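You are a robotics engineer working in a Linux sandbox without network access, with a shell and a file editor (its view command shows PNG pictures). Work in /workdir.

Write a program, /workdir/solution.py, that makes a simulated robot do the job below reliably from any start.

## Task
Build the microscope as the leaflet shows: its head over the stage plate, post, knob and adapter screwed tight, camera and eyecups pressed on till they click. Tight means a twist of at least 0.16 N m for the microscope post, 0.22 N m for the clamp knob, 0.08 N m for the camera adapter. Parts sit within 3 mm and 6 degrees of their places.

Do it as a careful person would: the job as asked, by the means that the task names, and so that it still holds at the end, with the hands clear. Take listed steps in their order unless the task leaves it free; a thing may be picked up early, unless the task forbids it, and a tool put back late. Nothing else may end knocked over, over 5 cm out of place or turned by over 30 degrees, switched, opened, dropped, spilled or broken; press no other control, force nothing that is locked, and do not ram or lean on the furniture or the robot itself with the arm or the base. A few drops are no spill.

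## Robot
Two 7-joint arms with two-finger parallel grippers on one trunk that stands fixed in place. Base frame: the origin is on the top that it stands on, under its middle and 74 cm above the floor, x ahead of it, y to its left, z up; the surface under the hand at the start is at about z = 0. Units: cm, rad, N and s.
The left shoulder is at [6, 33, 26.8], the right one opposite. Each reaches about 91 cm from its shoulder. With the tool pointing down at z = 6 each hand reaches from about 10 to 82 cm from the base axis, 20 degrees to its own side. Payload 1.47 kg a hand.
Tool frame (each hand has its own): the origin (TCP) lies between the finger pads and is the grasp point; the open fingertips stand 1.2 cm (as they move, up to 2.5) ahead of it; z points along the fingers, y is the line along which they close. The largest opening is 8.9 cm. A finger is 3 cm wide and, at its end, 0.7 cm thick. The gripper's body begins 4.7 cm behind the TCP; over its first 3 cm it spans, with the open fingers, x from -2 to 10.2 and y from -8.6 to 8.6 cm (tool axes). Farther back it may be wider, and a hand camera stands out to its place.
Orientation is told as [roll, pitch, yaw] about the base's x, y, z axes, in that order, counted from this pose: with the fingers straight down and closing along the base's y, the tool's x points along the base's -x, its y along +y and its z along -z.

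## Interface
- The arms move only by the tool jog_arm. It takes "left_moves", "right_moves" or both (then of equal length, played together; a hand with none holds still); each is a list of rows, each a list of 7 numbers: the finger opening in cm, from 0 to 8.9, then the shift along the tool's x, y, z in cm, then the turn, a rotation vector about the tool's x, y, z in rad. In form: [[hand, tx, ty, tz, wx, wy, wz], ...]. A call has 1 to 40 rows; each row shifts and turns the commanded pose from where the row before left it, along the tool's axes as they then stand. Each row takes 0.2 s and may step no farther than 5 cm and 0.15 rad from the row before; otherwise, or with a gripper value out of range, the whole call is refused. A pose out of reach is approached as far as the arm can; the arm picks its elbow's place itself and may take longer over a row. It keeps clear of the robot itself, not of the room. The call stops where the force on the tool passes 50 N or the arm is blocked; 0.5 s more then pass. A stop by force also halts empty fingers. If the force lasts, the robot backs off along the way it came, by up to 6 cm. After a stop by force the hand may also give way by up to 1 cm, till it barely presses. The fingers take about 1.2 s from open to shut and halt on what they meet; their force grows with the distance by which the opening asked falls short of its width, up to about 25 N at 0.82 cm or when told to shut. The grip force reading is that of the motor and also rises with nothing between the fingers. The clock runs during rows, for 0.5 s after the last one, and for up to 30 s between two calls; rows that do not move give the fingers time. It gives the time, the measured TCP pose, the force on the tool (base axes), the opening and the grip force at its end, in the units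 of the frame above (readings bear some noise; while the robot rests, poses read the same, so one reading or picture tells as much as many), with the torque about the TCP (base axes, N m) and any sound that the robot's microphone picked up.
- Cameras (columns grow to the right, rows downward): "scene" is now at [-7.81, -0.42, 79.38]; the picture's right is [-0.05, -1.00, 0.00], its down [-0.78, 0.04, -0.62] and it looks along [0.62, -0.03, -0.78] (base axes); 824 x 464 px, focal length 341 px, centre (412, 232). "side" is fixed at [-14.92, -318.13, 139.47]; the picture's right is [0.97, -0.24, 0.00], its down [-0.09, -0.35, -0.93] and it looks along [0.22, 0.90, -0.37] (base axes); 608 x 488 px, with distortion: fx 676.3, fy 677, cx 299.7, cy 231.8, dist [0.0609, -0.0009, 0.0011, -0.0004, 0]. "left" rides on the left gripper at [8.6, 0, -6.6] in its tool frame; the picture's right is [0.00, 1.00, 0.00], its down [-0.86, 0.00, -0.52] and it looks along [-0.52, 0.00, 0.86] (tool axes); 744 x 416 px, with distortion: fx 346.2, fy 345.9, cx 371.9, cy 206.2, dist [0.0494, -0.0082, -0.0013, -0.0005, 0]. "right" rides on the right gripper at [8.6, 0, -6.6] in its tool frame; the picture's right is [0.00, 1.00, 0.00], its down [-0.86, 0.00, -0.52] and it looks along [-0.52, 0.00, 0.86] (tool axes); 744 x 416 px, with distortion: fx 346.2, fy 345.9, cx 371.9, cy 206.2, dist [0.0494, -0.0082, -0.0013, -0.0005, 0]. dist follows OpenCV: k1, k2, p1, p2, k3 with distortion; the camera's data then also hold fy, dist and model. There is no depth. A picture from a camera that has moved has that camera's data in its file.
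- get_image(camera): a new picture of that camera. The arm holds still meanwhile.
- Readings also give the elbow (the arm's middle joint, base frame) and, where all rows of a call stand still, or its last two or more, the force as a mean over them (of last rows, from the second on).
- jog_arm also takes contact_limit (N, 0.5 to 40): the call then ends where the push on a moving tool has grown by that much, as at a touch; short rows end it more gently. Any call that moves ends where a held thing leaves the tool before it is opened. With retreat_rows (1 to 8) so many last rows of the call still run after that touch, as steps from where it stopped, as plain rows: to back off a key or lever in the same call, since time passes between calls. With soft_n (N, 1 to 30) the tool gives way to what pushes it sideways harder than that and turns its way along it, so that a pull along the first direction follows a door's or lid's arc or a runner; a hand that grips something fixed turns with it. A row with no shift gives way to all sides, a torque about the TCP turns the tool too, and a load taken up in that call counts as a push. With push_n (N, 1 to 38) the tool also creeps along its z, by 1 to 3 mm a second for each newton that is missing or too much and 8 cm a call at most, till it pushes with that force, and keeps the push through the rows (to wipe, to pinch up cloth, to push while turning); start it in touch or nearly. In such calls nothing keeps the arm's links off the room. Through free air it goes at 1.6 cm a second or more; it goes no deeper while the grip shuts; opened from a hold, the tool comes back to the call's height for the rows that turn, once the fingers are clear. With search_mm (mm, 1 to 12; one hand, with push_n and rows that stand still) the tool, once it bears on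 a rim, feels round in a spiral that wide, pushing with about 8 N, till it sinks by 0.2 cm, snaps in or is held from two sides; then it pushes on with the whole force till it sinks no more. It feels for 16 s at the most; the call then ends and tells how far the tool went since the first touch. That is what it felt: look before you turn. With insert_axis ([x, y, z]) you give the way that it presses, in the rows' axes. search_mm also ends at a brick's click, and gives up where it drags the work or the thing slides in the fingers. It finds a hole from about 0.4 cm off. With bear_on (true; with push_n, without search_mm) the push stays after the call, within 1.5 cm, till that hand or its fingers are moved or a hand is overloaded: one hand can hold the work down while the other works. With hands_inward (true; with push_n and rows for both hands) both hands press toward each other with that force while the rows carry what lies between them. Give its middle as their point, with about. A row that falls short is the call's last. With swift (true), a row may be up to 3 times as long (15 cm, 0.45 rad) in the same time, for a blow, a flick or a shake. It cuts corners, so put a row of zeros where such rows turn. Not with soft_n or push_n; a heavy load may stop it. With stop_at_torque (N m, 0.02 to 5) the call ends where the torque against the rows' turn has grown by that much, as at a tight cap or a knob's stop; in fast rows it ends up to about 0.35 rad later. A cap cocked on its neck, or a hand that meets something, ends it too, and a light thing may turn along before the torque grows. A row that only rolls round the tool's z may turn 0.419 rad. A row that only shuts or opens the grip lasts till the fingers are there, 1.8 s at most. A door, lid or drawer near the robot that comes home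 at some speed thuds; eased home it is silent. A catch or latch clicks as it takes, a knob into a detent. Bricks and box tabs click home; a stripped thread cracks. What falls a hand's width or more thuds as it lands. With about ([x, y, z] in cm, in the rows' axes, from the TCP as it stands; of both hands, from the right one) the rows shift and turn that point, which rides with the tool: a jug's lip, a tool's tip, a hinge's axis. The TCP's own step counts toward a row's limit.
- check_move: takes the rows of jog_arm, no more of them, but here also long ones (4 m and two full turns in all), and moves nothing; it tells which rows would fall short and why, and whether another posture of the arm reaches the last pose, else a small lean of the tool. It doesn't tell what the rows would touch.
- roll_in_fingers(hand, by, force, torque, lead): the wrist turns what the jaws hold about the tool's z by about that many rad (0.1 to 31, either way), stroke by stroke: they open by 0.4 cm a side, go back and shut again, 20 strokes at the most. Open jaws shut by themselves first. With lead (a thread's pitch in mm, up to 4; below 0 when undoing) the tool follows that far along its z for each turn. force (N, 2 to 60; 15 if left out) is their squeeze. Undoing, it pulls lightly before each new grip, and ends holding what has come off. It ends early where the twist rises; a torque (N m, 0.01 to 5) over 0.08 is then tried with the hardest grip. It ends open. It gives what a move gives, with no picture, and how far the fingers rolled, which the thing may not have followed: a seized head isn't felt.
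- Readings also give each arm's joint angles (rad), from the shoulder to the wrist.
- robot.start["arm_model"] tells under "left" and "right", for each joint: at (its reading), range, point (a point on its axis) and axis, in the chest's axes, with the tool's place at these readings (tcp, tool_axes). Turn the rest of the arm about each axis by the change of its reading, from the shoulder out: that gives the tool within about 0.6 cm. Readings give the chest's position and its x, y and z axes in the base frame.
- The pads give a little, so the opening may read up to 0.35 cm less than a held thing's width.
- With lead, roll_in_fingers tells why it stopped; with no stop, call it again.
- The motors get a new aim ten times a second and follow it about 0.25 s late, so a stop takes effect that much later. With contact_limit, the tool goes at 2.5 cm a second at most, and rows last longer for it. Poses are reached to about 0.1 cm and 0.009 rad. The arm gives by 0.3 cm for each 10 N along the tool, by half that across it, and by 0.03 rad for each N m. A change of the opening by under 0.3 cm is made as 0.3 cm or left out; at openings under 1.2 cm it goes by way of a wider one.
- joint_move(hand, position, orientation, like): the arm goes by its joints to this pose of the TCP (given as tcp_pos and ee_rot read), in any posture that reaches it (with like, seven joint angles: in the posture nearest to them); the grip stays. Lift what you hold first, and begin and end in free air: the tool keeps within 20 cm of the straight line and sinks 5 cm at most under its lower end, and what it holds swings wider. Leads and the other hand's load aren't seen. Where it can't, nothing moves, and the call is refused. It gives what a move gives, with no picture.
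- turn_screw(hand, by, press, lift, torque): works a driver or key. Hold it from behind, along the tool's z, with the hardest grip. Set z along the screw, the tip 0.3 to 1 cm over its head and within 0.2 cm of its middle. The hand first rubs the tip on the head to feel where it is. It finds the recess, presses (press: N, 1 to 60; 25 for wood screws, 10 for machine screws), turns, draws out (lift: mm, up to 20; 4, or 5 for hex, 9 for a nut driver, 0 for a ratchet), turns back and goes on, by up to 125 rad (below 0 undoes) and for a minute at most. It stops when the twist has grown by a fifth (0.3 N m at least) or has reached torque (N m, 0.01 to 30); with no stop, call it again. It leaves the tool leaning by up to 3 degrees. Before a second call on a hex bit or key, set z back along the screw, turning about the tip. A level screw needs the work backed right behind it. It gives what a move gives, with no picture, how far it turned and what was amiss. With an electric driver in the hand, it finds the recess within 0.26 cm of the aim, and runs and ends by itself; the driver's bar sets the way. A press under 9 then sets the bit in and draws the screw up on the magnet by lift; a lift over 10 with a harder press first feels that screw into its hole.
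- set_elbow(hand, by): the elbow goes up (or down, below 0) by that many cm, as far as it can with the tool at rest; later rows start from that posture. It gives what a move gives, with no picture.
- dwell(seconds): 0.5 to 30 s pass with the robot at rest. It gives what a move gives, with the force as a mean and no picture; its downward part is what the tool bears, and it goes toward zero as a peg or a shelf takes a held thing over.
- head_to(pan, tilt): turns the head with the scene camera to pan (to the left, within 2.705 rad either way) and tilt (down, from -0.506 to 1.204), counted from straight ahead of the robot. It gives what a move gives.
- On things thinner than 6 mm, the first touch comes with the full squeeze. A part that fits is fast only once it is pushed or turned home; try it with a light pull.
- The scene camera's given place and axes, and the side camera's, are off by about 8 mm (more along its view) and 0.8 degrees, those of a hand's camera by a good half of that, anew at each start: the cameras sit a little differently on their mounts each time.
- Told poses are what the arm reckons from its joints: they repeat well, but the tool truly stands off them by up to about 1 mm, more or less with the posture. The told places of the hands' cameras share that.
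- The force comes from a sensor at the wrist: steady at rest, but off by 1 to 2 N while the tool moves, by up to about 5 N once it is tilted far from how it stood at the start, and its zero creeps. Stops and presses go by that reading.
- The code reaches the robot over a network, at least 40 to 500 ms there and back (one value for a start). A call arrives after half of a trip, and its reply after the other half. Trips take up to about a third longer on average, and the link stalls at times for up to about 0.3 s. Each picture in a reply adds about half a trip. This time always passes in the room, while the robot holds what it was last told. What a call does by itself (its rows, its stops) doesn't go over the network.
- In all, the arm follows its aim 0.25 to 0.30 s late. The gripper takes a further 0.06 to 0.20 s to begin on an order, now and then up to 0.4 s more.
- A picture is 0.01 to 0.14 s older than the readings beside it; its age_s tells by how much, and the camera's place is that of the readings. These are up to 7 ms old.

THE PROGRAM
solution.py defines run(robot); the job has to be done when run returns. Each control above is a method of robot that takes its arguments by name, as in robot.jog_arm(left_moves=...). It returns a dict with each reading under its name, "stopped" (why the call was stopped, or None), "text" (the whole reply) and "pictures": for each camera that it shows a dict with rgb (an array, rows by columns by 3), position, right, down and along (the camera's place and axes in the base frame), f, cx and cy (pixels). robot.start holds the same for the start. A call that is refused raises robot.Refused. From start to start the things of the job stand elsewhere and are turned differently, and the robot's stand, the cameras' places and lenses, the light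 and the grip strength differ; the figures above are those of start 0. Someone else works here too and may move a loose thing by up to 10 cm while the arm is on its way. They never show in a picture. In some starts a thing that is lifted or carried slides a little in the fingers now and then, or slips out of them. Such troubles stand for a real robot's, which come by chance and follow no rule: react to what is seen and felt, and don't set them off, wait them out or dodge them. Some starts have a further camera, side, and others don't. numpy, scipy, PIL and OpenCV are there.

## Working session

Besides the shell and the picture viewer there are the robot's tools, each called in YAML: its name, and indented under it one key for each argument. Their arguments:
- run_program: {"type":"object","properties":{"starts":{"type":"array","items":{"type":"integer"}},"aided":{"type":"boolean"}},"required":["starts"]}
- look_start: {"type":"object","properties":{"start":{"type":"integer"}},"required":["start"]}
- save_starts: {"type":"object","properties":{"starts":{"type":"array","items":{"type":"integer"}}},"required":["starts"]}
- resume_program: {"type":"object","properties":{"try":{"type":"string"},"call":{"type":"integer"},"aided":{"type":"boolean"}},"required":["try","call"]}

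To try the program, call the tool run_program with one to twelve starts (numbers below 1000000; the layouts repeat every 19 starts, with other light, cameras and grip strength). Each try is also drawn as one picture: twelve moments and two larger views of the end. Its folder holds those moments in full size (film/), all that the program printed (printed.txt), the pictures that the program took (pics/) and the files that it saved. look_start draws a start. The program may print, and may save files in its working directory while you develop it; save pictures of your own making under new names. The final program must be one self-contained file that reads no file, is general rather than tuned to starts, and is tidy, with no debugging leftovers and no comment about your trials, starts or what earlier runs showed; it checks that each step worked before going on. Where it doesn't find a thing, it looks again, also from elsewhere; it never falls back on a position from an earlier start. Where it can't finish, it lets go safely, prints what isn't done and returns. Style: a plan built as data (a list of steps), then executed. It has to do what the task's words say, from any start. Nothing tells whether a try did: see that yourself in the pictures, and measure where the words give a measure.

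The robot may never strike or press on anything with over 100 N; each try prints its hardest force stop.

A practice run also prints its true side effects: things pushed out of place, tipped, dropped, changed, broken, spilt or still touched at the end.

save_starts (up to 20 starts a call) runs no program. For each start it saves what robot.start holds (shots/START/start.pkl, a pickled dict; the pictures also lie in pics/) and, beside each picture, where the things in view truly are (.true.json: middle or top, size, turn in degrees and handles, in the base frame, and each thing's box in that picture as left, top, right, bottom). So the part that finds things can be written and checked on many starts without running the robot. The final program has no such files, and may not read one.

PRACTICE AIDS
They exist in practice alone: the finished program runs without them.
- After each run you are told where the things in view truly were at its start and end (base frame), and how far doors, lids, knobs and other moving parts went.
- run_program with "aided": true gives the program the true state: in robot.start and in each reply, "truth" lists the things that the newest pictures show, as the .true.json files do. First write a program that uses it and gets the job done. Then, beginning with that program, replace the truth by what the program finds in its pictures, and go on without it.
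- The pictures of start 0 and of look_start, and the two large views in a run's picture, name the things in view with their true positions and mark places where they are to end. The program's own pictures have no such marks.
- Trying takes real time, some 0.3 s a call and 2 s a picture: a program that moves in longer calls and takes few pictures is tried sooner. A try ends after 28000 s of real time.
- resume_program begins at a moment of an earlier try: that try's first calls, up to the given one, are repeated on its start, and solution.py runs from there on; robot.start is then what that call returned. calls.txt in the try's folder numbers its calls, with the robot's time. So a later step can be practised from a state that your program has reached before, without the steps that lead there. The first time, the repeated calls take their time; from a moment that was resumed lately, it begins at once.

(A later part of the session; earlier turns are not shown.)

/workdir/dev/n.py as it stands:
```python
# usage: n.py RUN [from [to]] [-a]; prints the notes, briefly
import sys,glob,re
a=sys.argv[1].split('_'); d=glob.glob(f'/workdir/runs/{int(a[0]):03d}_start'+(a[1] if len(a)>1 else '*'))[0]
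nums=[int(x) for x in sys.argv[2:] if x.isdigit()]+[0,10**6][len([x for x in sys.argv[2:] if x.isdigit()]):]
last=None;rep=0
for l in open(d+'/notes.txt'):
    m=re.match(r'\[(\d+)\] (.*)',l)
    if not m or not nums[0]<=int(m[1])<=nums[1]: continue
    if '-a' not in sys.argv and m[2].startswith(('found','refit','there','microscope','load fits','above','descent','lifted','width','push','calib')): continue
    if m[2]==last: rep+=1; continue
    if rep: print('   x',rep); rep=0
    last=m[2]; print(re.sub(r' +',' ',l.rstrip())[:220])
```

```bash
cd /workdir && cat src/c_vision.py; cat build.py; cat dev/env.py dev/tr.py; ls runs | tail -30; ls dev
```

```text
# ---------------------------------------------------------------- vision

COLOURS = ('black', 'white', 'blue', 'red', 'metal', 'slate', 'green')
BLACK, WHITE, BLUE, METAL, SLATE = map(COLOURS.index, ('black', 'white', 'blue', 'metal', 'slate'))
TAKEN_FOR = {METAL: (WHITE, SLATE), WHITE: (METAL,), SLATE: (BLACK, METAL), BLACK: (SLATE,)}  # colours that look alike


def ramp(value, low, high):
    return np.clip((value - low) / (high - low), 0, 1)


class View:
    """One picture with its camera, whose told pose `bias` and `mount` correct; `white` is how it reads white."""

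    def __init__(self, picture, mount=np.eye(4), white=(180.0, 180.0, 180.0), bias=0.0):
        u, _, v = np.linalg.svd(np.array([picture['right'], picture['down'], picture['along']], float).T)
        self.told = pose(np.add(picture['position'], bias), u @ v)
        self.focal = np.array([picture['f'], picture.get('fy', picture['f'])], float)
        self.centre = np.array([picture['cx'], picture['cy']], float)
        self.distortion = np.array(picture.get('dist', [0.0] * 5), float)
        self.raw = np.asarray(picture['rgb'])[..., :3]
        self.size = np.array(self.raw.shape[1::-1])
        self.tool, self.screens = None, []
        self.set_mount(mount)
        self.set_white(white)

    def set_mount(self, mount):
        self.T = self.told @ mount
        self.eye = self.T[:3, 3]

    def set_white(self, white):
        self.rgb = cv2.GaussianBlur(self.raw.astype(np.float32), (0, 0), 0.6) / np.float32(white)
        r, g, b = cv2.split(cv2.GaussianBlur(self.rgb, (0, 0), 0.7))
        light = (r + g + b) / 3
        green = ramp((g - np.maximum(r, b)) / (g + 0.1), 0.07, 0.17)
        blue = ramp((b - np.maximum(r, g)) / (b + 0.1), 0.10, 0.22)
        red = ramp((r - np.maximum(g, b)) / (r + 0.1), 0.2, 0.35)
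        grey = (1 - green) * (1 - blue) * (1 - red)
        sand = ramp((r + g - 2 * b) / (r + g + 0.2), 0.035, 0.07)
        black = grey * (1 - ramp(light, 0.33, 0.48)) * (1 - sand * ramp(light, 0.15, 0.3))
        white = grey * ramp(light, 0.25, 0.45) * (1 - sand)
        metal = ramp(light, 0.1, 0.25) * (1 - blue) * (1 - red) * (1 - 0.7 * green) * (1 - 0.7 * sand)
        slate = grey * (1 - ramp(light, 0.5, 0.68)) * (1 - sand * ramp(light, 0.15, 0.3))
        self.colour = np.stack([black, white, blue, red, metal, slate, green])

    def project(self, points, T=None):
        p = apply(inverse(self.T if T is None else T), points)
        depth = np.maximum(p[..., 2], 1e-3)
        x, y = np.clip(p[..., 0] / depth, -1.6, 1.6), np.clip(p[..., 1] / depth, -1.6, 1.6)
        k1, k2, p1, p2, k3 = self.distortion
        rr = x * x + y * y
        gain = 1 + rr * (k1 + rr * (k2 + rr * k3))
        bent = [x * gain + 2 * p1 * x * y + p2 * (rr + 2 * x * x), y * gain + p1 * (rr + 2 * y * y) + 2 * p2 * x * y]
        return np.stack(bent, -1) * self.focal + self.centre

    def rays(self, pixels):
        K = np.array([[self.focal[0], 0, self.centre[0]], [0, self.focal[1], self.centre[1]], [0, 0, 1]])
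        flat = cv2.undistortPoints(np.asarray(pixels, float).reshape(-1, 1, 2), K, self.distortion).reshape(-1, 2)
        return unit(np.c_[flat, np.ones(len(flat))]) @ self.T[:3, :3].T

    def render(self, solids):
        """The index of the solid that each pixel shows (-1 for none), worked out coarsely."""
        u, v = np.meshgrid(np.arange(2, self.size[0], 4), np.arange(2, self.size[1], 4))
        index = first_hit(solids, self.eye, self.rays(np.stack([u, v], -1)))[2].reshape(u.shape)
        return cv2.resize(index.astype(np.int16), tuple(self.size), interpolation=cv2.INTER_NEAREST)

    def unexplained(self, solids):
        """Each colour's share, faded where one of the solids accounts for it."""
        due = np.array([COLOURS.index(s.colour) for s in solids] + [-1])[self.render(solids)]
        explained = [np.isin(due, (colour, *TAKEN_FOR.get(colour, ()))) for colour in range(len(COLOURS))]
        return self.colour * (1 - 0.75 * np.float32(explained))

    def inside(self, pixels, margin=3):
        return ((pixels > margin) & (pixels < self.size - 1 - margin)).all(-1)

    def read(self, image, pixels):
        """Interpolated values of an image at a two-dimensional array of pixels."""
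        grid = pixels.astype(np.float32) - np.float32(0.5)
        return cv2.remap(image, grid[..., 0], grid[..., 1], cv2.INTER_LINEAR, borderMode=cv2.BORDER_REPLICATE)


class Outline:
    """The edges of a model at pose T that one view can see, with the colour due on each side (-1: background)."""

    def __init__(self, view, solids, T, others=(), pitch=3.0):
        self.view = view
        eye = apply(inverse(T), view.eye)
        pixel = np.linalg.norm(eye) / view.focal[0]
        found = [s.edges(eye, pitch * pixel) for s in solids]
        points, along = (np.vstack([f[k] for f in found]) for k in (0, 1))
        owner = np.concatenate([np.full(len(f[0]), i) for i, f in enumerate(found)])
        depth, rays = np.linalg.norm(points - eye, axis=1), unit(points - eye)
        across = unit(np.cross(rays, along))
        keep = view.inside(view.project(apply(T, points))) & (np.abs((rays * along).sum(1)) < 0.97)
        colours = np.array([COLOURS.index(s.colour) for s in solids] + [-1])
        screens = [s.moved(inverse(T)) for s in [*view.screens, *others]]
        sides = []
        for sign in (-1, 1):
            sides.append(first_hit(solids, eye, unit(rays + sign * across * 0.7 / view.focal[0])))
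            keep &= first_hit(screens, eye, unit(rays + sign * across * 3.0 / view.focal[0]))[0] > depth - 0.3
        (t0, n0, i0), (t1, n1, i1) = sides
        keep &= np.maximum(t0, t1) > depth - 0.1
        keep &= (i0 == owner) | (i1 == owner)
        same = colours[i0] == colours[i1]
        keep &= ~same | ((n0 * n1).sum(1) < 0.8) & ~np.array([s.smooth for s in solids])[owner]
        self.points, self.across, self.owner = points[keep], across[keep], owner[keep]
        self.sides = np.c_[colours[i0], colours[i1]][keep]
        self.trust = np.where(same, 0.4, 1.0)[keep]

    def locate(self, T, camera=None):
        """The edge points' pixels and the unit normals there."""
        at = self.view.project(apply(T, self.points), camera)
        return at, unit(self.view.project(apply(T, self.points + 0.01 * self.across), camera) - at)

    def profile(self, T, reach):
        """Steps along each normal, the contrast there, and how well an edge there suits the model (0 to 1)."""
        view = self.view
        self.at, self.normal = self.locate(T)
        steps = np.arange(-reach - 2, reach + 2.1, 0.5)
        line = self.at[:, None] + steps[:, None] * self.normal[:, None]
        sideways = (self.normal[:, ::-1] * [1, -1])[:, None]
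        rgb = sum(view.read(view.rgb, line + k * sideways) for k in (-1, 0, 1)) / 3
        rise = rgb[:, 6:-2] - rgb[:, 2:-6]
        contrast = np.sqrt((rise ** 2).mean(-1))
        light = np.minimum(rgb[:, 8:].mean(-1), rgb[:, :-8].mean(-1))
        suits = 1 - np.exp(-np.maximum(contrast - 0.008, 0) / (0.025 + 0.07 * light))
        shares = {c: view.read(view.colour[c], line) for c in np.unique(self.sides) if c >= 0}
        for side, (own, other) in enumerate(((slice(None, -8), slice(8, None)), (slice(8, None), slice(None, -8)))):
            for c, share in shares.items():
                rows = self.sides[:, side] == c
                suits[rows] *= 0.2 + 0.8 * share[rows, own]
                rows &= self.sides[:, 1 - side] != c
                if c == BLACK:
                    suits[rows] *= np.where(rise[rows].mean(-1) * (1 - 2 * side) > 0, 1.0, 0.2)
                if c != METAL:
                    suits[rows] *= 1 - 0.6 * share[rows, other]
        return steps[4:-4], contrast, suits

    def search(self, T, reach):
        """Finds up to three likely edges within `reach` pixels of each point."""
        steps, contrast, suits = self.profile(T, reach + 0.5)
        before, middle, after = contrast[:, :-2], contrast[:, 1:-1], contrast[:, 2:]
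        worth = np.where((middle >= before) & (middle > after), suits[:, 1:-1], 0)
        offset = steps[1:-1] + 0.25 * (before - after) / np.minimum(before - 2 * middle + after, -1e-6)
        best = np.argsort(-worth, 1)[:, :3]
        self.offsets, self.worth = np.take_along_axis(offset, best, 1), np.take_along_axis(worth, best, 1)

    def slip(self, T, camera=None):
        """How far each point has moved along its normal since the search."""
        return ((self.view.project(apply(T, self.points), camera) - self.at) * self.normal).sum(1)

    def match(self, slip, spread):
        """Each point's miss from its likeliest edge, and the weight that it deserves."""
        miss = self.offsets - slip[:, None]
        weight = self.worth * np.exp(-0.5 * (miss / spread) ** 2)
        best = weight.argmax(1)[:, None]
        return np.take_along_axis(miss, best, 1)[:, 0], np.take_along_axis(weight, best, 1)[:, 0] * self.trust


def nudged(T, by):
    """T shifted by by[:3] and turned by by[3:], in its own axes."""
    return T @ pose(by[:3], spin(by[3:]))


def settle(outlines, slips, spread, prior, values):
    """Improves parameters so that slips(parameters), a list with one array an outline, meets the found edges.

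    `prior` holds the parameters' likely sizes.
    """
    base = np.concatenate(slips(values))
    jacobian = np.stack([np.concatenate(slips(values + 1e-4 * e)) - base for e in np.eye(len(values))], 1) / 1e-4
    for _ in range(5):
        miss, weight = map(np.concatenate, zip(*(o.match(s, spread) for o, s in zip(outlines, slips(values)))))
        weighted = jacobian.T * weight
        information = weighted @ jacobian + np.diag(1 / prior ** 2)
        values = values + np.linalg.solve(information, weighted @ miss - values / prior ** 2)
    return values


def outlines_of(views, solids, T, others=()):
    return [o for o in (Outline(view, solids, T, others) for view in views) if len(o.points) >= 12]


def support(outlines, slips):
    """The share of the model's visible edges that lie on edges in the pictures; small solids count for more."""
    owner = np.concatenate([o.owner for o in outlines])
    matched = np.bincount(owner, np.concatenate([o.match(slip, 1.0)[1] for o, slip in zip(outlines, slips)]))
    due = np.bincount(owner, np.concatenate([o.trust for o in outlines]))
    return (matched / np.sqrt(due + 3)).sum() / (1 + (due / np.sqrt(due + 3)).sum())


def fit_linked(views, bodies, poses, count, reaches):
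    """The `count` parameters for which bodies at poses(parameters) meet the edges in the views, and their support.

    A body is a list of solids with a list of the solids that may hide it. A parameter is likely to lie within 1.
    """
    values, strength = np.zeros(count), 0.0
    for reach in reaches:
        now = poses(values)
        found = {o: k for k, (solids, others) in enumerate(bodies) for o in outlines_of(views, solids, now[k], others)}
        if not found:
            return values, 0.0
        for outline, k in found.items():
            outline.search(now[k], reach)

        def slips(guess):
            moved = poses(guess)
            return [outline.slip(moved[k]) for outline, k in found.items()]

        values = settle(found, slips, max(0.7, reach / 2.5), np.full(count, 0.5), values)
        strength = support(found, slips(values))
    return values, strength


def fit(views, solids, T, prior, others=(), reaches=(6, 3, 2)):
    """Moves a model from pose T until its edges meet those in the views.

    `prior` tells how far T may be off: along and about the axes of T, or as a 6 x n matrix whose columns are
    the motions that are free. Returns the pose and its support.
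    """
    freedom = np.diag(prior) if np.ndim(prior) == 1 else np.asarray(prior)
    values, strength = fit_linked(views, [(solids, others)], lambda guess: [nudged(T, freedom @ guess)],
                                  freedom.shape[1], reaches)
    return nudged(T, freedom @ values), strength


class Chart:
    """The colours of several views laid onto level planes over a piece of the bench, to seek models in.

    The colours of the solids that are `known` are faded.
    """

    def __init__(self, views, low, high, cell=0.25, ground=None, known=()):
        self.views, self.cell, self.colours = views, cell, {view: view.unexplained(known) for view in views}
        self.grid = np.stack(np.meshgrid(*(np.arange(a, b, cell) for a, b in zip(low, high)), indexing='ij'), -1)
        self.ground = np.broadcast_to(ground(self.grid) if ground else 0.0, self.grid.shape[:2])
        self.masks = [cv2.erode(np.float32(view.render(view.screens) < 0), np.ones((9, 9))) for view in views]
        self.levels = {}

    def level(self, z):
        """Each colour's share at height z over the ground; where no view sees, all are zero."""
        if z not in self.levels:
            points = np.dstack([self.grid, self.ground + z])
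            total, count = np.zeros((len(COLOURS), *self.ground.shape), np.float32), 0.05
            for view, mask in zip(self.views, self.masks):
                pixels = view.project(points)
                sharpness = (25 / np.linalg.norm(points - view.eye, axis=-1)) ** 3
                weight = (view.inside(pixels) * view.read(mask, pixels) * sharpness).astype(np.float32)
                total += np.stack([view.read(share, pixels) for share in self.colours[view]]) * weight
                count = count + weight
            self.levels[z] = total / count
        return self.levels[z]

    def probes(self, solids):
        """Points on a model's top with their colours, and points around it that should lack them."""
        corners = np.vstack([s.T[:3, 3] + sign * np.abs(s.T[:3, :3]) @ s.half for s in solids for sign in (-1, 1)])
        low, high = corners.min(0)[:2], corners.max(0)[:2]
        pitch = max(0.22, math.sqrt(np.prod(high - low)) / 16)
        flat = np.stack(np.meshgrid(*(np.arange(a - 3 * pitch, b + 3 * pitch, pitch) for a, b in zip(low, high))), -1)
        flat = flat.reshape(-1, 2)
        depth, _, index = first_hit(solids, 1e4 * Z, unit(np.c_[flat, np.full(len(flat), -1e4)]))
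        on = index >= 0
        apart = np.linalg.norm(flat[:, None] - flat[on], axis=-1)
        nearest = np.flatnonzero(on)[apart.argmin(1)]
        around = (apart.min(1) > 1.3 * pitch) & (apart.min(1) < 3.1 * pitch)
        colours = np.array([COLOURS.index(s.colour) for s in solids])[index[nearest]]
        weights = np.where(on, 1 / np.sqrt(np.bincount(index[on]) + 1)[index[nearest]], 0)
        weights = weights / weights.sum() - 0.6 * around / around.sum()
        used = weights != 0
        return flat[used], np.round(2 * (1e4 - depth[nearest]))[used] / 2, colours[used], weights[used]

    def seek(self, solids, yaws=(0.0,), count=4, apart=2.0, allowed=True):
        """The likeliest places of a model that rests on the ground, as (score, pose)."""
        flat, heights, colours, weights = self.probes(solids)
        pad = int(np.linalg.norm(flat, axis=1).max() / self.cell) + 2
        rows, columns = self.ground.shape
        padded = {key: np.pad(self.level(key[0])[key[1]], pad) for key in set(zip(heights, colours))}
        best, best_yaw = np.full((rows, columns), -1.0), np.zeros((rows, columns))
        for yaw in yaws:
            score = np.zeros((rows, columns), np.float32)
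            cells = np.round(flat @ spin(Z * yaw)[:2, :2].T / self.cell).astype(int) + pad
            for (i, j), z, colour, weight in zip(cells, heights, colours, weights):
                score += np.float32(weight) * padded[z, colour][i:i + rows, j:j + columns]
            best_yaw[score > best] = yaw
            best = np.maximum(best, score)
        best, found = np.where(allowed, best, -1), []
        for _ in range(count):
            cell = np.unravel_index(best.argmax(), best.shape)
            found.append((best[cell], pose((*self.grid[cell], self.ground[cell]), spin(Z * best_yaw[cell]))))
            best[np.linalg.norm(self.grid - self.grid[cell], axis=-1) < apart] = -1
        return found
import sys,glob,re
parts=[open(f).read().strip('\n') for f in sorted(glob.glob('/workdir/src/*.py'))]
if sys.argv[1:]:
    parts+=[open('/workdir/dev/'+a+'.py').read().strip('\n') for a in sys.argv[1:]]
text='\n\n\n'.join(parts)+'\n'
if not sys.argv[1:]:
    text=re.sub(r'^ +(note|rep|checkpoint)\(.*\)\n','',text,flags=re.M)
open('/workdir/solution.py','w').write(text)
compile(text,'solution.py','exec')
import sys,glob,os; os.chdir('/workdir'); sys.path.insert(0,'/workdir'); sys.path.insert(0,'/workdir/dev')
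from tools import *
for _f in sorted(glob.glob('src/*.py')): exec(compile(open(_f).read(),_f,'exec'))
np.set_printoptions(precision=2,suppress=True,linewidth=200)
def overlay(v,items,size=400,pad=14,centre=None):
    O=[(Outline(v,S,T),T) for S,T in items]; pts=[o.locate(T)[0] for o,T in O if len(o.points)]
    if not pts: return np.zeros((size,size,3),np.uint8)
    at=np.vstack(pts)
    lo=np.maximum(at.min(0)-pad,0).astype(int); hi=np.minimum(at.max(0)+pad,v.size).astype(int); k=size/max(hi-lo)
    im=cv2.resize((255*(v.raw[lo[1]:hi[1],lo[0]:hi[0]]/255.)**0.6).astype(np.uint8),None,fx=k,fy=k,interpolation=cv2.INTER_CUBIC)
    for p in at: cv2.circle(im,tuple((((p-lo)*k-0.5)*16).astype(int)),12,(255,40,0),-1,cv2.LINE_AA,4)
    return im
def rundir(run):
    a=str(run).split('_'); return glob.glob(f'/workdir/runs/{int(a[0]):03d}_start'+(a[1] if len(a)>1 else '*'))[0]
def getlog(run):
    d=rundir(run); log=pickle.load(open(d+'/log.pkl','rb'))
    files=sorted(f for f in glob.glob(d+'/pics/*.png') if not os.path.basename(f).startswith('000_')); files.sort(key=lambda f:int(os.path.basename(f).split('_')[0])); k=0
    k=len(files)-sum(len(r['pictures']) for n,a,r in log[1:] if isinstance(r,dict) and r.get('pictures'))
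    class Lazy(dict):
        def __missing__(s,key):
            if key=='rgb': return np.array(Image.open(s['file']).convert('RGB'))
            raise KeyError(key)
    for c,p in list((log[0][2].get('pictures') or {}).items()): log[0][2]['pictures'][c]=Lazy(p,file=f'{d}/pics/000_{c}.png')
    for name,a,rep in log[1:]:
        if isinstance(rep,dict) and rep.get('pictures'):
            for c,p in list(rep['pictures'].items()):
                rep['pictures'][c]=Lazy(p,file=files[k]); assert files[k].endswith(c+'.png'),(files[k],c); k+=1
    return log
def start_of(run): return int(rundir(run).split('start')[-1])
class Replay:
    class Refused(Exception): pass
    class End(BaseException): pass
    def __init__(s,run,upto=None): s.log=getlog(run); s.start=s.log[0][2]; s.n=0; s.upto=upto or len(s.log)-1
    def __getattr__(s,name):
        def call(**k):
            s.n+=1
            if s.n>s.upto: raise s.End('end')
            nm,a,rep=s.log[s.n]
            if nm!=name: raise s.End(f'diverged at {s.n}: {name} vs {nm}')
            if isinstance(rep,str): raise s.Refused(rep)
            return rep
        return call
def pics_of(log): return [(i,a['camera'],rep['pictures'][a['camera']],rep) for i,(n,a,rep) in enumerate(log) if n=='get_image']

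SURVEYS=['6_0']+[f'7_{s}' for s in range(20,31)]+[f'8_{s}' for s in range(32,38)]
NAMES={'stage plate':'stage plate','spot lamp':'lamp','spacer sleeve':'sleeve','focus arm':'focus arm','microscope head':'head','eyepiece':'eyepiece','microscope post':'post','clamp knob':'knob','eyecup':'eyecup','camera adapter':'adapter','microscope camera':'camera','microscope leaflet':'leaflet','microscope base':'base'}
def survey_data(run):
    log=getlog(run); r=Replay(run); readings=dict(r.start); hands={s:Hand(r,s,readings) for s in('left','right')}; views={'left':[],'right':[]}
    tr=truth(start_of(run)%19); b=[t for t in tr if 'base' in t['name']][0]['centre']
    for i,c,p,rep in pics_of(log)[:14]:
        v=View(p); v.tool=v.told@inverse(CAMERA_MOUNT); v.screens=[s.moved(v.tool) for s in finger_solids(8.9)]; views[c].append(v)
    for c,h in hands.items():
        base,st=calibrate(h,views[c][:3],pose((b[0]+1,b[1]-1,0.7)))
        for v in views[c][3:]: v.set_mount(h.mount); v.set_white(h.white)
    return list(hands.values()),views,base,tr

exec(open('dev/rec.py').read().split('class Recorder')[0])
def note(*a): print(*[_fmt(x) for x in a])
def checkpoint(job,name): pass
def job_at(run,name):
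    log=getlog(run); st=pickle.load(open(rundir(run)+'/check.pkl','rb'))[name]
    start=log[0][2] if not os.path.exists(rundir(run)+'/origin.pkl') else pickle.load(open(rundir(run)+'/origin.pkl','rb'))[0]
    r=Replay(run); r.n=st['call']; return restore(r,st,start)
import pickle,sys,glob
a=sys.argv[1].split('_'); d=glob.glob(f'/workdir/runs/{int(a[0]):03d}_start'+(a[1] if len(a)>1 else '*'))[0]
log=pickle.load(open(d+'/log.pkl','rb')); names=sys.argv[2].split(','); lo=int(sys.argv[3]) if len(sys.argv)>3 else 0
last={}
for i,(n,a,r) in enumerate(log):
    if isinstance(r,dict) and r.get('truth') and i>=lo:
        for nm in names:
            cur=sorted((tuple(t['centre']),t['yaw'],t.get('tilt')) for t in r['truth'] if nm in t['name'])
            if cur and cur!=last.get(nm): print(i,n,nm,*cur); last[nm]=cur
032_start76
032_start77
032_start80
032_start81
032_start82
032_start83
032_start84
032_start85
032_start86
032_start87
032_start88
032_start89
033_start115
033_start118
033_start123
033_start124
033_start126
033_start127
034_start118
034_start123
035_start123
036_start123
037_start123
038_start123
039_start118
039_start119
039_start120
039_start121
039_start128
039_start137
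armfit.py
ba.py
cam0.py
crops.py
cup.py
drops.py
ed.py
env.py
geo.py
geo1.py
geo2.py
geo3.py
geo4.py
geo5.py
geo6.py
kin0.py
lampworld0.pkl
lampworld11.pkl
lampworld17.pkl
lib0.py
lint.py
m.py
main_arm.py
main_drop.py
main_resume.py
main_survey.py
mock.py
mounts0.pkl
n.py
pics.py
rec.py
resume.py
sab.py
show.py
t1.py
t10.py
t11.py
t12.py
t13.py
t14.py
t15.py
t16.py
t17.py
t18.py
t19.py
t2.py
t20.py
t21.py
t22.py
t23.py
t24.py
t25.py
t26.py
t27.py
t28.py
t29.py
t3.py
t30.py
t31.py
t32.py
t33.py
t4.py
t40.py
t41.py
t42.py
t43.py
t44.py
t45.py
t46.py
t47.py
t5.py
t50.py
t51.py
t52.py
t53.py
t6.py
t7.py
t8.py
t9.py
tr.py
v1.py
v10.py
v11.py
v12.py
v2.py
v3.py
v4.py
v5.py
v6.py
v7.py
v8.py
v9.py
weak.py
world0.pkl
world1.pkl
world10.pkl
world11.pkl
world13.pkl
world14.pkl
world15.pkl
world16.pkl
world17.pkl
world18.pkl
world2.pkl
world3.pkl
world4.pkl
world5.pkl
world6.pkl
world7.pkl
world8.pkl
world9.pkl
x1.py
x2.py
x3.py
x4.py
```

```bash
cd /workdir && python3 dev/tr.py 39_121 'stage plate,base' 0 | head -50; python3 dev/tr.py 39_121 'lamp' 110 | head -30; grep -h "press\b" runs/03[1-9]_*/notes.txt | head -0; for r in runs/03[129]_*/notes.txt; do echo $r; awk '/== stage plate hover/{f=1} /== left lamp t/{f=0} f' $r | grep -E "press|search|seated" ; done
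```

```text
0 start stage plate ((47.3, 37.9, 0.4), -98.0, 0)
0 start base ((51.5, 2.0, 2.2), 90.0, 0)
49 jog_arm stage plate ((47.3, 37.9, 0.4), -99.0, 0)
50 jog_arm stage plate ((47.2, 37.9, 5.3), -99.0, 0)
52 joint_move stage plate ((52.2, 1.8, 15.0), -99.0, 1)
53 joint_move stage plate ((52.2, 1.9, 7.0), -99.0, 2)
54 get_image stage plate ((52.1, 1.9, 6.9), -99.0, 2)
55 jog_arm stage plate ((52.2, 1.7, 4.6), -99.0, 2)
57 jog_arm stage plate ((52.1, 1.9, 3.4), -99.0, 2)
58 jog_arm stage plate ((52.1, 1.9, 2.9), -99.0, 2)
60 jog_arm stage plate ((51.1, 1.9, 3.0), -98.0, 0)
61 jog_arm stage plate ((50.8, 2.2, 3.8), -97.0, 1)
63 jog_arm stage plate ((52.1, 2.0, 3.4), -98.0, 1)
64 jog_arm stage plate ((52.2, 2.0, 2.9), -98.0, 1)
65 jog_arm stage plate ((52.2, 2.0, 2.9), -99.0, 1)
66 jog_arm stage plate ((51.1, 1.4, 3.0), -97.0, 0)
67 jog_arm stage plate ((51.0, 1.7, 3.9), -97.0, 1)
69 joint_move stage plate ((45.1, 1.5, 18.1), -97.0, 1)
70 joint_move stage plate ((44.0, 30.4, 6.6), -38.0, 1)
72 jog_arm stage plate ((44.1, 30.3, 2.1), -38.0, 2)
73 jog_arm stage plate ((44.0, 30.3, 1.2), -38.0, 1)
74 jog_arm stage plate ((44.0, 30.3, 1.1), -38.0, 1)
75 jog_arm stage plate ((44.0, 30.3, 1.1), -37.0, 0)
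90 jog_arm stage plate ((44.0, 30.2, 1.1), -37.0, 0)
91 jog_arm stage plate ((43.9, 30.2, 6.0), -37.0, 0)
92 get_image stage plate ((44.0, 30.2, 6.0), -37.0, 0)
93 joint_move stage plate ((46.2, 1.9, 21.0), -67.0, 2)
94 joint_move stage plate ((52.1, 1.8, 6.9), -67.0, 2)
96 jog_arm stage plate ((52.0, 1.9, 4.5), -67.0, 2)
98 jog_arm stage plate ((52.2, 2.0, 3.3), -67.0, 2)
99 jog_arm stage plate ((52.1, 2.0, 2.9), -67.0, 2)
100 jog_arm stage plate ((52.2, 1.9, 2.9), -67.0, 2)
101 jog_arm stage plate ((52.0, 2.0, 2.9), -63.0, 3)
102 jog_arm stage plate ((51.4, 2.0, 3.8), -63.0, 3)
103 get_image stage plate ((51.4, 2.0, 3.9), -63.0, 3)
104 jog_arm stage plate ((52.0, 1.9, 3.3), -65.0, 2)
105 jog_arm stage plate ((52.1, 2.0, 2.9), -65.0, 2)
106 jog_arm stage plate ((52.1, 1.9, 2.9), -65.0, 2)
107 jog_arm stage plate ((52.0, 2.0, 2.8), -62.0, 3)
108 jog_arm stage plate ((52.1, 2.0, 2.7), -62.0, 0)
110 joint_move lamp ((57.2, 35.0, 1.4), -129.0, 16) ((63.4, -21.3, 1.5), 102.0, 90) ((69.4, -1.5, 0.8), -135.0, 88)
127 jog_arm lamp ((57.2, 35.0, 1.4), -129.0, 16) ((63.4, -21.3, 1.5), 102.0, 90) ((69.4, -1.5, 0.8), -136.0, 87)
128 jog_arm lamp ((57.2, 35.0, 1.4), -129.0, 16) ((63.4, -21.3, 1.5), 102.0, 90) ((69.4, -1.5, 5.7), -136.0, 87)
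129 get_image lamp ((57.2, 35.0, 1.4), -129.0, 16) ((63.4, -21.3, 1.5), 102.0, 90) ((69.4, -1.5, 5.8), -136.0, 87)
130 joint_move lamp ((57.2, 35.0, 1.4), -129.0, 16) ((63.4, -21.3, 1.5), 102.0, 90) ((64.7, 2.8, 11.2), -25.0, 65)
131 joint_move lamp ((52.3, 9.6, 11.2), 90.0, 12) ((57.2, 35.0, 1.4), -129.0, 16) ((63.4, -21.3, 1.5), 102.0, 90)
132 get_image lamp ((52.4, 9.6, 11.2), 90.0, 12) ((57.2, 35.0, 1.4), -129.0, 16) ((63.4, -21.3, 1.5), 102.0, 90)
133 jog_arm lamp ((52.4, 9.8, 9.0), 90.0, 13) ((57.2, 35.0, 1.4), -129.0, 16) ((63.4, -21.3, 1.5), 102.0, 90)
135 jog_arm lamp ((52.4, 9.7, 7.7), 90.0, 14) ((57.2, 35.0, 1.4), -129.0, 16) ((63.4, -21.3, 1.5), 102.0, 90)
136 jog_arm lamp ((52.5, 9.7, 7.3), 90.0, 14) ((57.2, 35.0, 1.4), -129.0, 16) ((63.4, -21.3, 1.5), 102.0, 90)
137 jog_arm lamp ((52.6, 9.7, 7.3), 90.0, 14) ((57.2, 35.0, 1.4), -129.0, 16) ((63.4, -21.3, 1.5), 102.0, 90)
138 jog_arm lamp ((52.1, 9.7, 6.1), 89.0, 0) ((57.2, 35.0, 1.4), -129.0, 16) ((63.4, -21.3, 1.5), 102.0, 90)
139 jog_arm lamp ((52.1, 9.7, 6.1), 89.0, 1) ((57.2, 35.0, 1.4), -129.0, 16) ((63.4, -21.3, 1.5), 102.0, 90)
158 jog_arm lamp ((52.2, 9.7, 6.1), 88.0, 2) ((57.2, 35.0, 1.4), -129.0, 16) ((63.4, -21.3, 1.5), 102.0, 90)
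159 jog_arm lamp ((52.1, 9.8, 9.0), 88.0, 2) ((57.2, 35.0, 1.4), -129.0, 16) ((63.4, -21.3, 1.5), 102.0, 90)
161 joint_move lamp ((52.2, 7.0, 11.5), -94.0, 3) ((57.2, 35.0, 1.4), -129.0, 16) ((63.4, -21.3, 1.5), 102.0, 90)
163 jog_arm lamp ((52.1, 7.1, 8.9), -94.0, 3) ((57.2, 35.0, 1.4), -129.0, 16) ((63.4, -21.3, 1.5), 102.0, 90)
164 get_image lamp ((52.1, 7.1, 8.8), -94.0, 3) ((57.2, 35.0, 1.4), -129.0, 16) ((63.4, -21.3, 1.5), 102.0, 90)
165 jog_arm lamp ((52.3, 7.1, 7.9), -94.0, 3) ((57.2, 35.0, 1.4), -129.0, 16) ((63.4, -21.3, 1.5), 102.0, 90)
166 jog_arm lamp ((52.3, 7.1, 7.5), -94.0, 3) ((57.2, 35.0, 1.4), -129.0, 16) ((63.4, -21.3, 1.5), 102.0, 90)
167 jog_arm lamp ((52.4, 7.1, 7.5), -94.0, 3) ((57.2, 35.0, 1.4), -129.0, 16) ((63.4, -21.3, 1.5), 102.0, 90)
168 jog_arm lamp ((52.0, 8.1, 6.9), -97.0, 15) ((57.2, 35.0, 1.4), -129.0, 16) ((63.4, -21.3, 1.5), 102.0, 90)
169 jog_arm lamp ((52.2, 9.3, 3.1), -94.0, 41) ((57.2, 35.0, 1.4), -129.0, 16) ((63.4, -21.3, 1.5), 102.0, 90)
204 jog_arm lamp ((52.2, 9.3, 3.1), -93.0, 41) ((57.2, 35.0, 1.4), -129.0, 16) ((63.4, -21.3, 1.5), 102.0, 90)
205 jog_arm lamp ((52.3, 9.3, 8.1), -93.0, 41) ((57.2, 35.0, 1.4), -129.0, 16) ((63.4, -21.3, 1.5), 102.0, 90)
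207 joint_move lamp ((52.3, 9.2, 16.1), -93.0, 41) ((57.2, 35.0, 1.4), -129.0, 16) ((63.4, -21.3, 1.5), 102.0, 90)
208 joint_move lamp ((43.8, 30.3, 7.1), -153.0, 69) ((57.2, 35.0, 1.4), -129.0, 16) ((63.4, -21.3, 1.5), 102.0, 90)
210 jog_arm lamp ((43.7, 30.4, 2.6), -154.0, 70) ((57.2, 35.0, 1.4), -129.0, 16) ((63.4, -21.3, 1.5), 102.0, 90)
211 jog_arm lamp ((43.8, 30.4, 2.0), -153.0, 69) ((57.2, 35.0, 1.4), -129.0, 16) ((63.4, -21.3, 1.5), 102.0, 90)
212 jog_arm lamp ((43.8, 30.4, 2.0), -153.0, 69) ((57.2, 34.9, 1.4), -129.0, 16) ((63.4, -21.3, 1.5), 102.0, 90)
runs/031_start72/notes.txt
[61] press  [0.01 0.07 0.07] [-0.2 -0.5  2.8] 5.80 
[67] seated stage plate [-0.02 -0.   -0.08] [ 1.38 -0.42  0.  ] 0.61
runs/031_start73/notes.txt
[62] press  [-0.08 -0.04  0.05] [-2.9 -2.   3.8] 5.72 
[68] seated stage plate [ 0.03  0.01 -0.06] [ 1.09 -0.51  0.  ] 0.69
runs/031_start74/notes.txt
[66] press  [-0.05 -0.04  0.06] [-1.3  0.9  2.9] 5.80 
[72] seated stage plate [ 0.   -0.04 -0.05] [ 0.09 -0.01  0.  ] 0.62
runs/031_start75/notes.txt
[57] press  [-0.06  0.07  0.07] [-1.3 -0.8  3.5] 5.76 
[63] seated stage plate [ 0.03 -0.04 -0.05] [ 0.58 -1.08 -0.  ] 0.70
runs/031_start78/notes.txt
[58] press  [-0.05  0.01  0.02] [-1.5  1.5  4.8] 5.72 
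[64] seated stage plate [ 0.02 -0.07 -0.04] [ 0.07 -0.64  0.  ] 0.66
runs/031_start79/notes.txt
[81] press  [-0.06 -0.01  0.11] [ 0.2 -0.1  2.1] 5.71 
[87] seated stage plate [-0.05  0.01 -0.04] [ 1.19 -0.49  0.  ] 0.64
runs/032_start76/notes.txt
[57] press  [ 0.05  0.01 -0.  ] [-0.2  0.4  2.4] 5.73 
[63] seated stage plate [ 0.03 -0.07  0.01] [-0.45 -1.17 -0.  ] 0.71
runs/032_start81/notes.txt
[83] press  [-0.04  0.02  0.09] [-2.2 -1.3  2.4] 5.75 
[89] seated stage plate [ 0.06 -0.   -0.02] [ 0.65 -1.04  0.  ] 0.72
runs/032_start82/notes.txt
[60] press  [0.05 0.05 0.09] [-2.2  1.2  3.3] 5.80 
[66] seated stage plate [ 0.06 -0.06  0.01] [-0.07 -1.24  0.  ] 0.64
runs/032_start83/notes.txt
[56] press  [ 0.01 -0.01  0.18] [-0.1  0.3  3.9] 5.76 
[62] seated stage plate [ 0.03 -0.04 -0.04] [ 0.6  -0.69  0.  ] 0.71
runs/032_start84/notes.txt
[81] press  [ 0.01 -0.02  0.03] [-1.  -0.2  3.4] 5.68 
[87] seated stage plate [-0.    0.02 -0.04] [ 0.42 -0.92  0.  ] 0.67
runs/032_start87/notes.txt
[60] press  [ 0.02  0.03 -0.03] [-1.6 -0.8  2.1] 5.81 
[66] seated stage plate [ 0.05 -0.02 -0.06] [1.43 0.07 0.  ] 0.63
runs/039_start118/notes.txt
[57] press  [ 0.03 -0.04  0.09] [-1.1  0.3  3.2] 5.72 
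[63] seated stage plate [-0.01 -0.01 -0.06] [ 0.23 -0.26  0.  ] 0.60
runs/039_start119/notes.txt
[68] press  [-0.02 -0.05  0.02] [0.  0.5 2.6] 5.80 
[74] seated stage plate [ 0.01 -0.01 -0.08] [-0.33 -0.39  0.  ] 0.68
runs/039_start120/notes.txt
[58] press  [-0.04 -0.04  0.05] [-2.4  1.5  4.6] 5.76 
[64] seated stage plate [ 0.04 -0.05 -0.07] [ 0.46 -1.01 -0.  ] 0.73
runs/039_start121/notes.txt
[59] press  [ 0.   -0.    0.29] [-0.7  0.8  3.6] 5.75 
[60] search  [0.42 0.89 0.35] [ 1.1 -2.3  8.5] 5.75 
[65] press  [-0.07 -0.12  0.3 ] [-0.1  0.8  4.2] 5.75 
[66] search  [-0.03  1.09  0.36] [ 1.3 -1.4  6.9] 5.75 
[100] press  [-0.07 -0.06  0.27] [-0.6  0.1  2.9] 5.75 
[101] search  [-0.05 -0.02  0.29] [ 6.9 -1.6  5.6] 5.73 
[106] press  [-0.14 -0.01  0.27] [-1.7  0.8  4.2] 5.73 
[107] search  [-0.1  -0.02  0.24] [-0.8  2.3 13.7] 5.73 
[113] seated stage plate [-0.01 -0.06 -0.01] [-0.89 -0.2   0.  ] 0.61
runs/039_start128/notes.txt
[59] press  [-0.05  0.02  0.2 ] [-1.8  1.1  4.7] 5.76 
[65] seated stage plate [ 0.08 -0.06  0.01] [-1.96 -2.8  -0.  ] 0.63
runs/039_start137/notes.txt
[56] press  [-0.12 -0.01  0.13] [-2.5  0.8  5.1] 5.77 
[62] seated stage plate [ 0.09 -0.1   0.05] [-3.02 -3.23  0.  ] 0.63Exception ignored on flushing sys.stdout:
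BrokenPipeError: [Errno 32] Broken pipe
```

```bash
cd /workdir && for r in 39_128 39_137 39_118; do echo $r; python3 dev/tr.py $r 'stage plate,base' 0 2>/dev/null | head -22; python3 dev/n.py $r 36 66; done; cat dev/rec.py
```

```text
39_128
0 start stage plate ((39.4, 33.7, 1.1), -28.0, 0)
0 start base ((51.5, 2.0, 2.2), 90.0, 0)
49 jog_arm stage plate ((39.4, 33.7, 6.1), -28.0, 0)
51 joint_move stage plate ((49.7, 20.1, 11.2), -44.0, 1)
52 joint_move stage plate ((52.2, 1.9, 15.1), -58.0, 1)
53 joint_move stage plate ((52.2, 1.8, 7.2), -58.0, 1)
55 jog_arm stage plate ((52.1, 2.0, 4.5), -59.0, 1)
57 jog_arm stage plate ((52.1, 2.0, 3.4), -59.0, 1)
58 jog_arm stage plate ((52.2, 1.9, 2.9), -59.0, 1)
60 jog_arm stage plate ((52.2, 1.9, 2.8), -59.0, 2)
154 jog_arm stage plate ((52.2, 1.9, 2.8), -59.0, 1)
163 jog_arm stage plate ((52.2, 2.0, 2.8), -59.0, 1)
166 jog_arm stage plate ((52.2, 2.0, 2.7), -59.0, 0)
222 jog_arm stage plate ((52.1, 2.0, 2.7), -59.0, 0)
415 jog_arm stage plate ((52.1, 1.9, 2.7), -59.0, 0)
416 jog_arm stage plate ((52.2, 1.9, 2.7), -59.0, 0)
510 jog_arm stage plate ((52.1, 1.9, 2.7), -59.0, 0)
548 jog_arm base ((51.4, 2.0, 2.2), 90.0, 0)
[36] == stage plate t 68.80
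[36] leg stage plate 3.00 left 0 0.00 [52.17 1.88 2.3 ] True
[41] leg stage plate 2.75 left 0 0.00 [52.17 1.88 2.3 ] True
[50] load stage plate [ 0.01 -0.01 0.02] [ 0.01 -0.01 -0. ] sight 0.04 0.64
[54] load stage plate [0. 0. 0.01] [ 0. -0. 0.] sight 0.06 0.60
[55] == stage plate hover t 112.70
[56] load stage plate [-0. -0. -0.] [0. 0. 0.] sight 0.03 0.49
[56] sight [-0.05 0.05 0.01] 0.57
   x 1
[59] press [-0.05 0.02 0.2 ] [-1.8 1.1 4.7] 5.76
[65] seated stage plate [ 0.08 -0.06 0.01] [-1.96 -2.8 -0. ] 0.63
[65] == left lamp t 124.10
[65] leg lamp 10.01 left 37 2.00 [56.76 29.41 1.31] False
39_137
0 start stage plate ((45.2, 32.5, 1.1), 130.0, 0)
0 start base ((51.5, 2.0, 2.2), 90.0, 0)
46 jog_arm stage plate ((45.3, 32.6, 1.1), 130.0, 0)
47 jog_arm stage plate ((45.3, 32.6, 6.1), 130.0, 0)
48 get_image stage plate ((45.3, 32.6, 6.0), 130.0, 0)
49 joint_move stage plate ((52.1, 2.0, 15.1), 100.0, 1)
50 joint_move stage plate ((52.1, 2.0, 7.1), 100.0, 1)
52 jog_arm stage plate ((52.2, 2.0, 4.5), 100.0, 1)
53 get_image stage plate ((52.1, 2.0, 4.5), 100.0, 1)
54 jog_arm stage plate ((52.2, 1.9, 3.5), 100.0, 1)
55 jog_arm stage plate ((52.2, 1.9, 2.9), 100.0, 0)
56 jog_arm stage plate ((52.2, 1.9, 2.9), 100.0, 1)
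57 jog_arm stage plate ((52.2, 1.9, 2.8), 100.0, 2)
74 jog_arm stage plate ((52.2, 1.9, 2.8), 99.0, 2)
109 jog_arm stage plate ((52.2, 2.0, 2.8), 99.0, 1)
110 jog_arm stage plate ((52.1, 2.0, 2.7), 99.0, 0)
159 jog_arm stage plate ((52.2, 2.0, 2.7), 99.0, 0)
210 jog_arm stage plate ((52.1, 2.0, 2.7), 99.0, 0)
277 jog_arm stage plate ((52.0, 1.9, 2.7), 98.0, 0)
277 jog_arm base ((51.4, 1.9, 2.2), 89.0, 0)
526 jog_arm base ((51.3, 1.9, 2.2), 89.0, 0)
[39] leg stage plate 2.47 left 0 0.00 [52.02 2.03 2.3 ] True
[48] load stage plate [ 0.02 -0.01 0.03] [ 0. -0.01 0. ] sight 0.05 0.63
[51] load stage plate [ 0. -0. 0.] [-0. 0. 0.] sight 0.07 0.61
[52] == stage plate hover t 113.00
[53] load stage plate [ 0. -0.01 0. ] [-0. -0. 0.] sight 0.03 0.49
[53] sight [-0.02 -0.01 -0.01] 0.59
   x 1
[56] press [-0.12 -0.01 0.13] [-2.5 0.8 5.1] 5.77
[62] seated stage plate [ 0.09 -0.1 0.05] [-3.02 -3.23 0. ] 0.63
[62] == left lamp t 125.80
[62] leg lamp 9.20 left 33 2.00 [62.41 43.28 0.61] False
[66] leg lamp 9.14 left 33 2.00 [62.41 43.28 0.61] False
39_118
0 start stage plate ((45.2, 32.5, 1.1), 130.0, 0)
0 start base ((51.5, 2.0, 2.2), 90.0, 0)
48 jog_arm stage plate ((45.2, 32.5, 6.0), 130.0, 0)
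50 joint_move stage plate ((52.1, 2.1, 15.1), 100.0, 1)
51 joint_move stage plate ((52.1, 1.9, 7.1), 100.0, 1)
53 jog_arm stage plate ((52.1, 2.0, 4.5), 100.0, 1)
55 jog_arm stage plate ((52.1, 2.1, 3.3), 100.0, 2)
56 jog_arm stage plate ((52.1, 2.0, 2.8), 100.0, 1)
58 jog_arm stage plate ((52.1, 2.0, 2.7), 101.0, 0)
464 jog_arm stage plate ((52.1, 1.9, 2.7), 101.0, 0)
523 jog_arm stage plate ((52.0, 1.9, 2.7), 101.0, 0)
524 jog_arm base ((51.4, 2.0, 2.2), 90.0, 0)
588 jog_arm stage plate ((52.0, 2.0, 2.7), 101.0, 0)
[40] leg stage plate 2.30 left 0 0.00 [52.03 2.04 2.3 ] True
[49] load stage plate [-0. 0. -0.] [-0. -0. 0.] sight 0.07 0.67
[52] load stage plate [ 0. -0. 0.] [ 0. -0. 0.] sight 0.08 0.66
[53] == stage plate hover t 105.60
[54] load stage plate [-0.01 -0.01 -0.01] [-0. 0. -0.] sight 0.04 0.50
[54] sight [-0. -0.01 0.02] 0.64
   x 1
[57] press [ 0.03 -0.04 0.09] [-1.1 0.3 3.2] 5.72
[63] seated stage plate [-0.01 -0.01 -0.06] [ 0.23 -0.26 0. ] 0.60
[63] == left lamp t 118.20
[63] leg lamp 9.27 left 33 2.00 [62.41 43.29 0.61] False
import pickle as _pickle, time as _time, traceback as _tb
_REC=[None]; _CHECK={}; _NOTES=[]
np.set_printoptions(precision=2,suppress=True,linewidth=200)
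def _fmt(a):
    if isinstance(a,(float,np.floating)): return '%.2f'%a
    return str(a).replace('\n',' / ')
def note(*a):
    _NOTES.append('[%d] '%(len(_REC[0].log)-1)+' '.join(_fmt(x) for x in a))
def rep(tag,hand,goal):
    note(tag,(hand.readings['stopped'] or '')[30:130],(inverse(goal)@hand.T@inverse(hand.grip))[:3,3],hand.reading('wrist_force'),hand.width,hand.sounds)
def checkpoint(job,name):
    ix={id(t):i for i,t in enumerate(job.bench.things)}
    _CHECK[name]=dict(call=len(_REC[0].log)-1,things=[(t.kind,t.T.copy(),t.built,t.sunk,t.rolled) for t in job.bench.things],built={k:ix[id(t)] for k,t in job.bench.built.items()},
        hands=[dict(bias=h.bias,mount=h.mount,white=h.white,correction=h.correction,opening=h.opening,loose_opening=h.loose_opening,least_width=h.least_width,load_width=h.load_width,grip=h.grip,load=ix.get(id(h.load))) for h in job.hands],readings={k:v for k,v in job.hands[0].readings.items() if k!='pictures'})
    note('==',name,'t',job.hands[0].readings['t'])
def restore(robot,state,start):
    class R:
        def __getattr__(s,n): return getattr(robot,n)
    r=R(); r.start=start; job=Job(r); job.hands[0].readings.update(state['readings']); b=job.bench
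    b.things=[Thing(*t) for t in state['things']]; b.built={k:b.things[i] for k,i in state['built'].items()}; b.set_room(pose(b.one('mat').T[:3,3]))
    for h,d in zip(job.hands,state['hands']):
        h.__dict__.update(d); h.load=None if d['load'] is None else b.things[d['load']]
    return job
class Recorder:
    """dev only: logs every call for offline replay"""
    def __init__(s, robot):
        s._r=robot; s.start=robot.start; s.Refused=robot.Refused; s.log=[('start',{},s._strip(robot.start))]
    def _strip(s,rep):
        rep=dict(rep)
        if rep.get('pictures'): rep['pictures']={c:{k:v for k,v in p.items() if k!='rgb'} for c,p in rep['pictures'].items()}
        return rep
    def __getattr__(s,name):
        f=getattr(s._r,name)
        def call(**k):
            try: rep=f(**k)
            except s._r.Refused as e:
                s.log.append((name,k,str(e))); raise
            s.log.append((name,k,s._strip(rep)))
            if rep.get('heard'): note('HEARD',rep['heard'])
            if rep.get('stopped') and not any(w in rep['stopped'] for w in ('as was asked','torque asked','it sank')): note('STOP',name,rep['stopped'][:200])
            return rep
        return call
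_run=run
def run(robot):
    r=_REC[0]=Recorder(robot)
    try: _run(r)
    except Exception: note(_tb.format_exc()[-500:]); print(_tb.format_exc()[-100:])
    finally:
        _pickle.dump(r.log,open('log.pkl','wb')); _pickle.dump(_CHECK,open('check.pkl','wb')); open('notes.txt','w').write('\n'.join(_NOTES)+'\n'); print('cpu %.0f'%_time.process_time())
```

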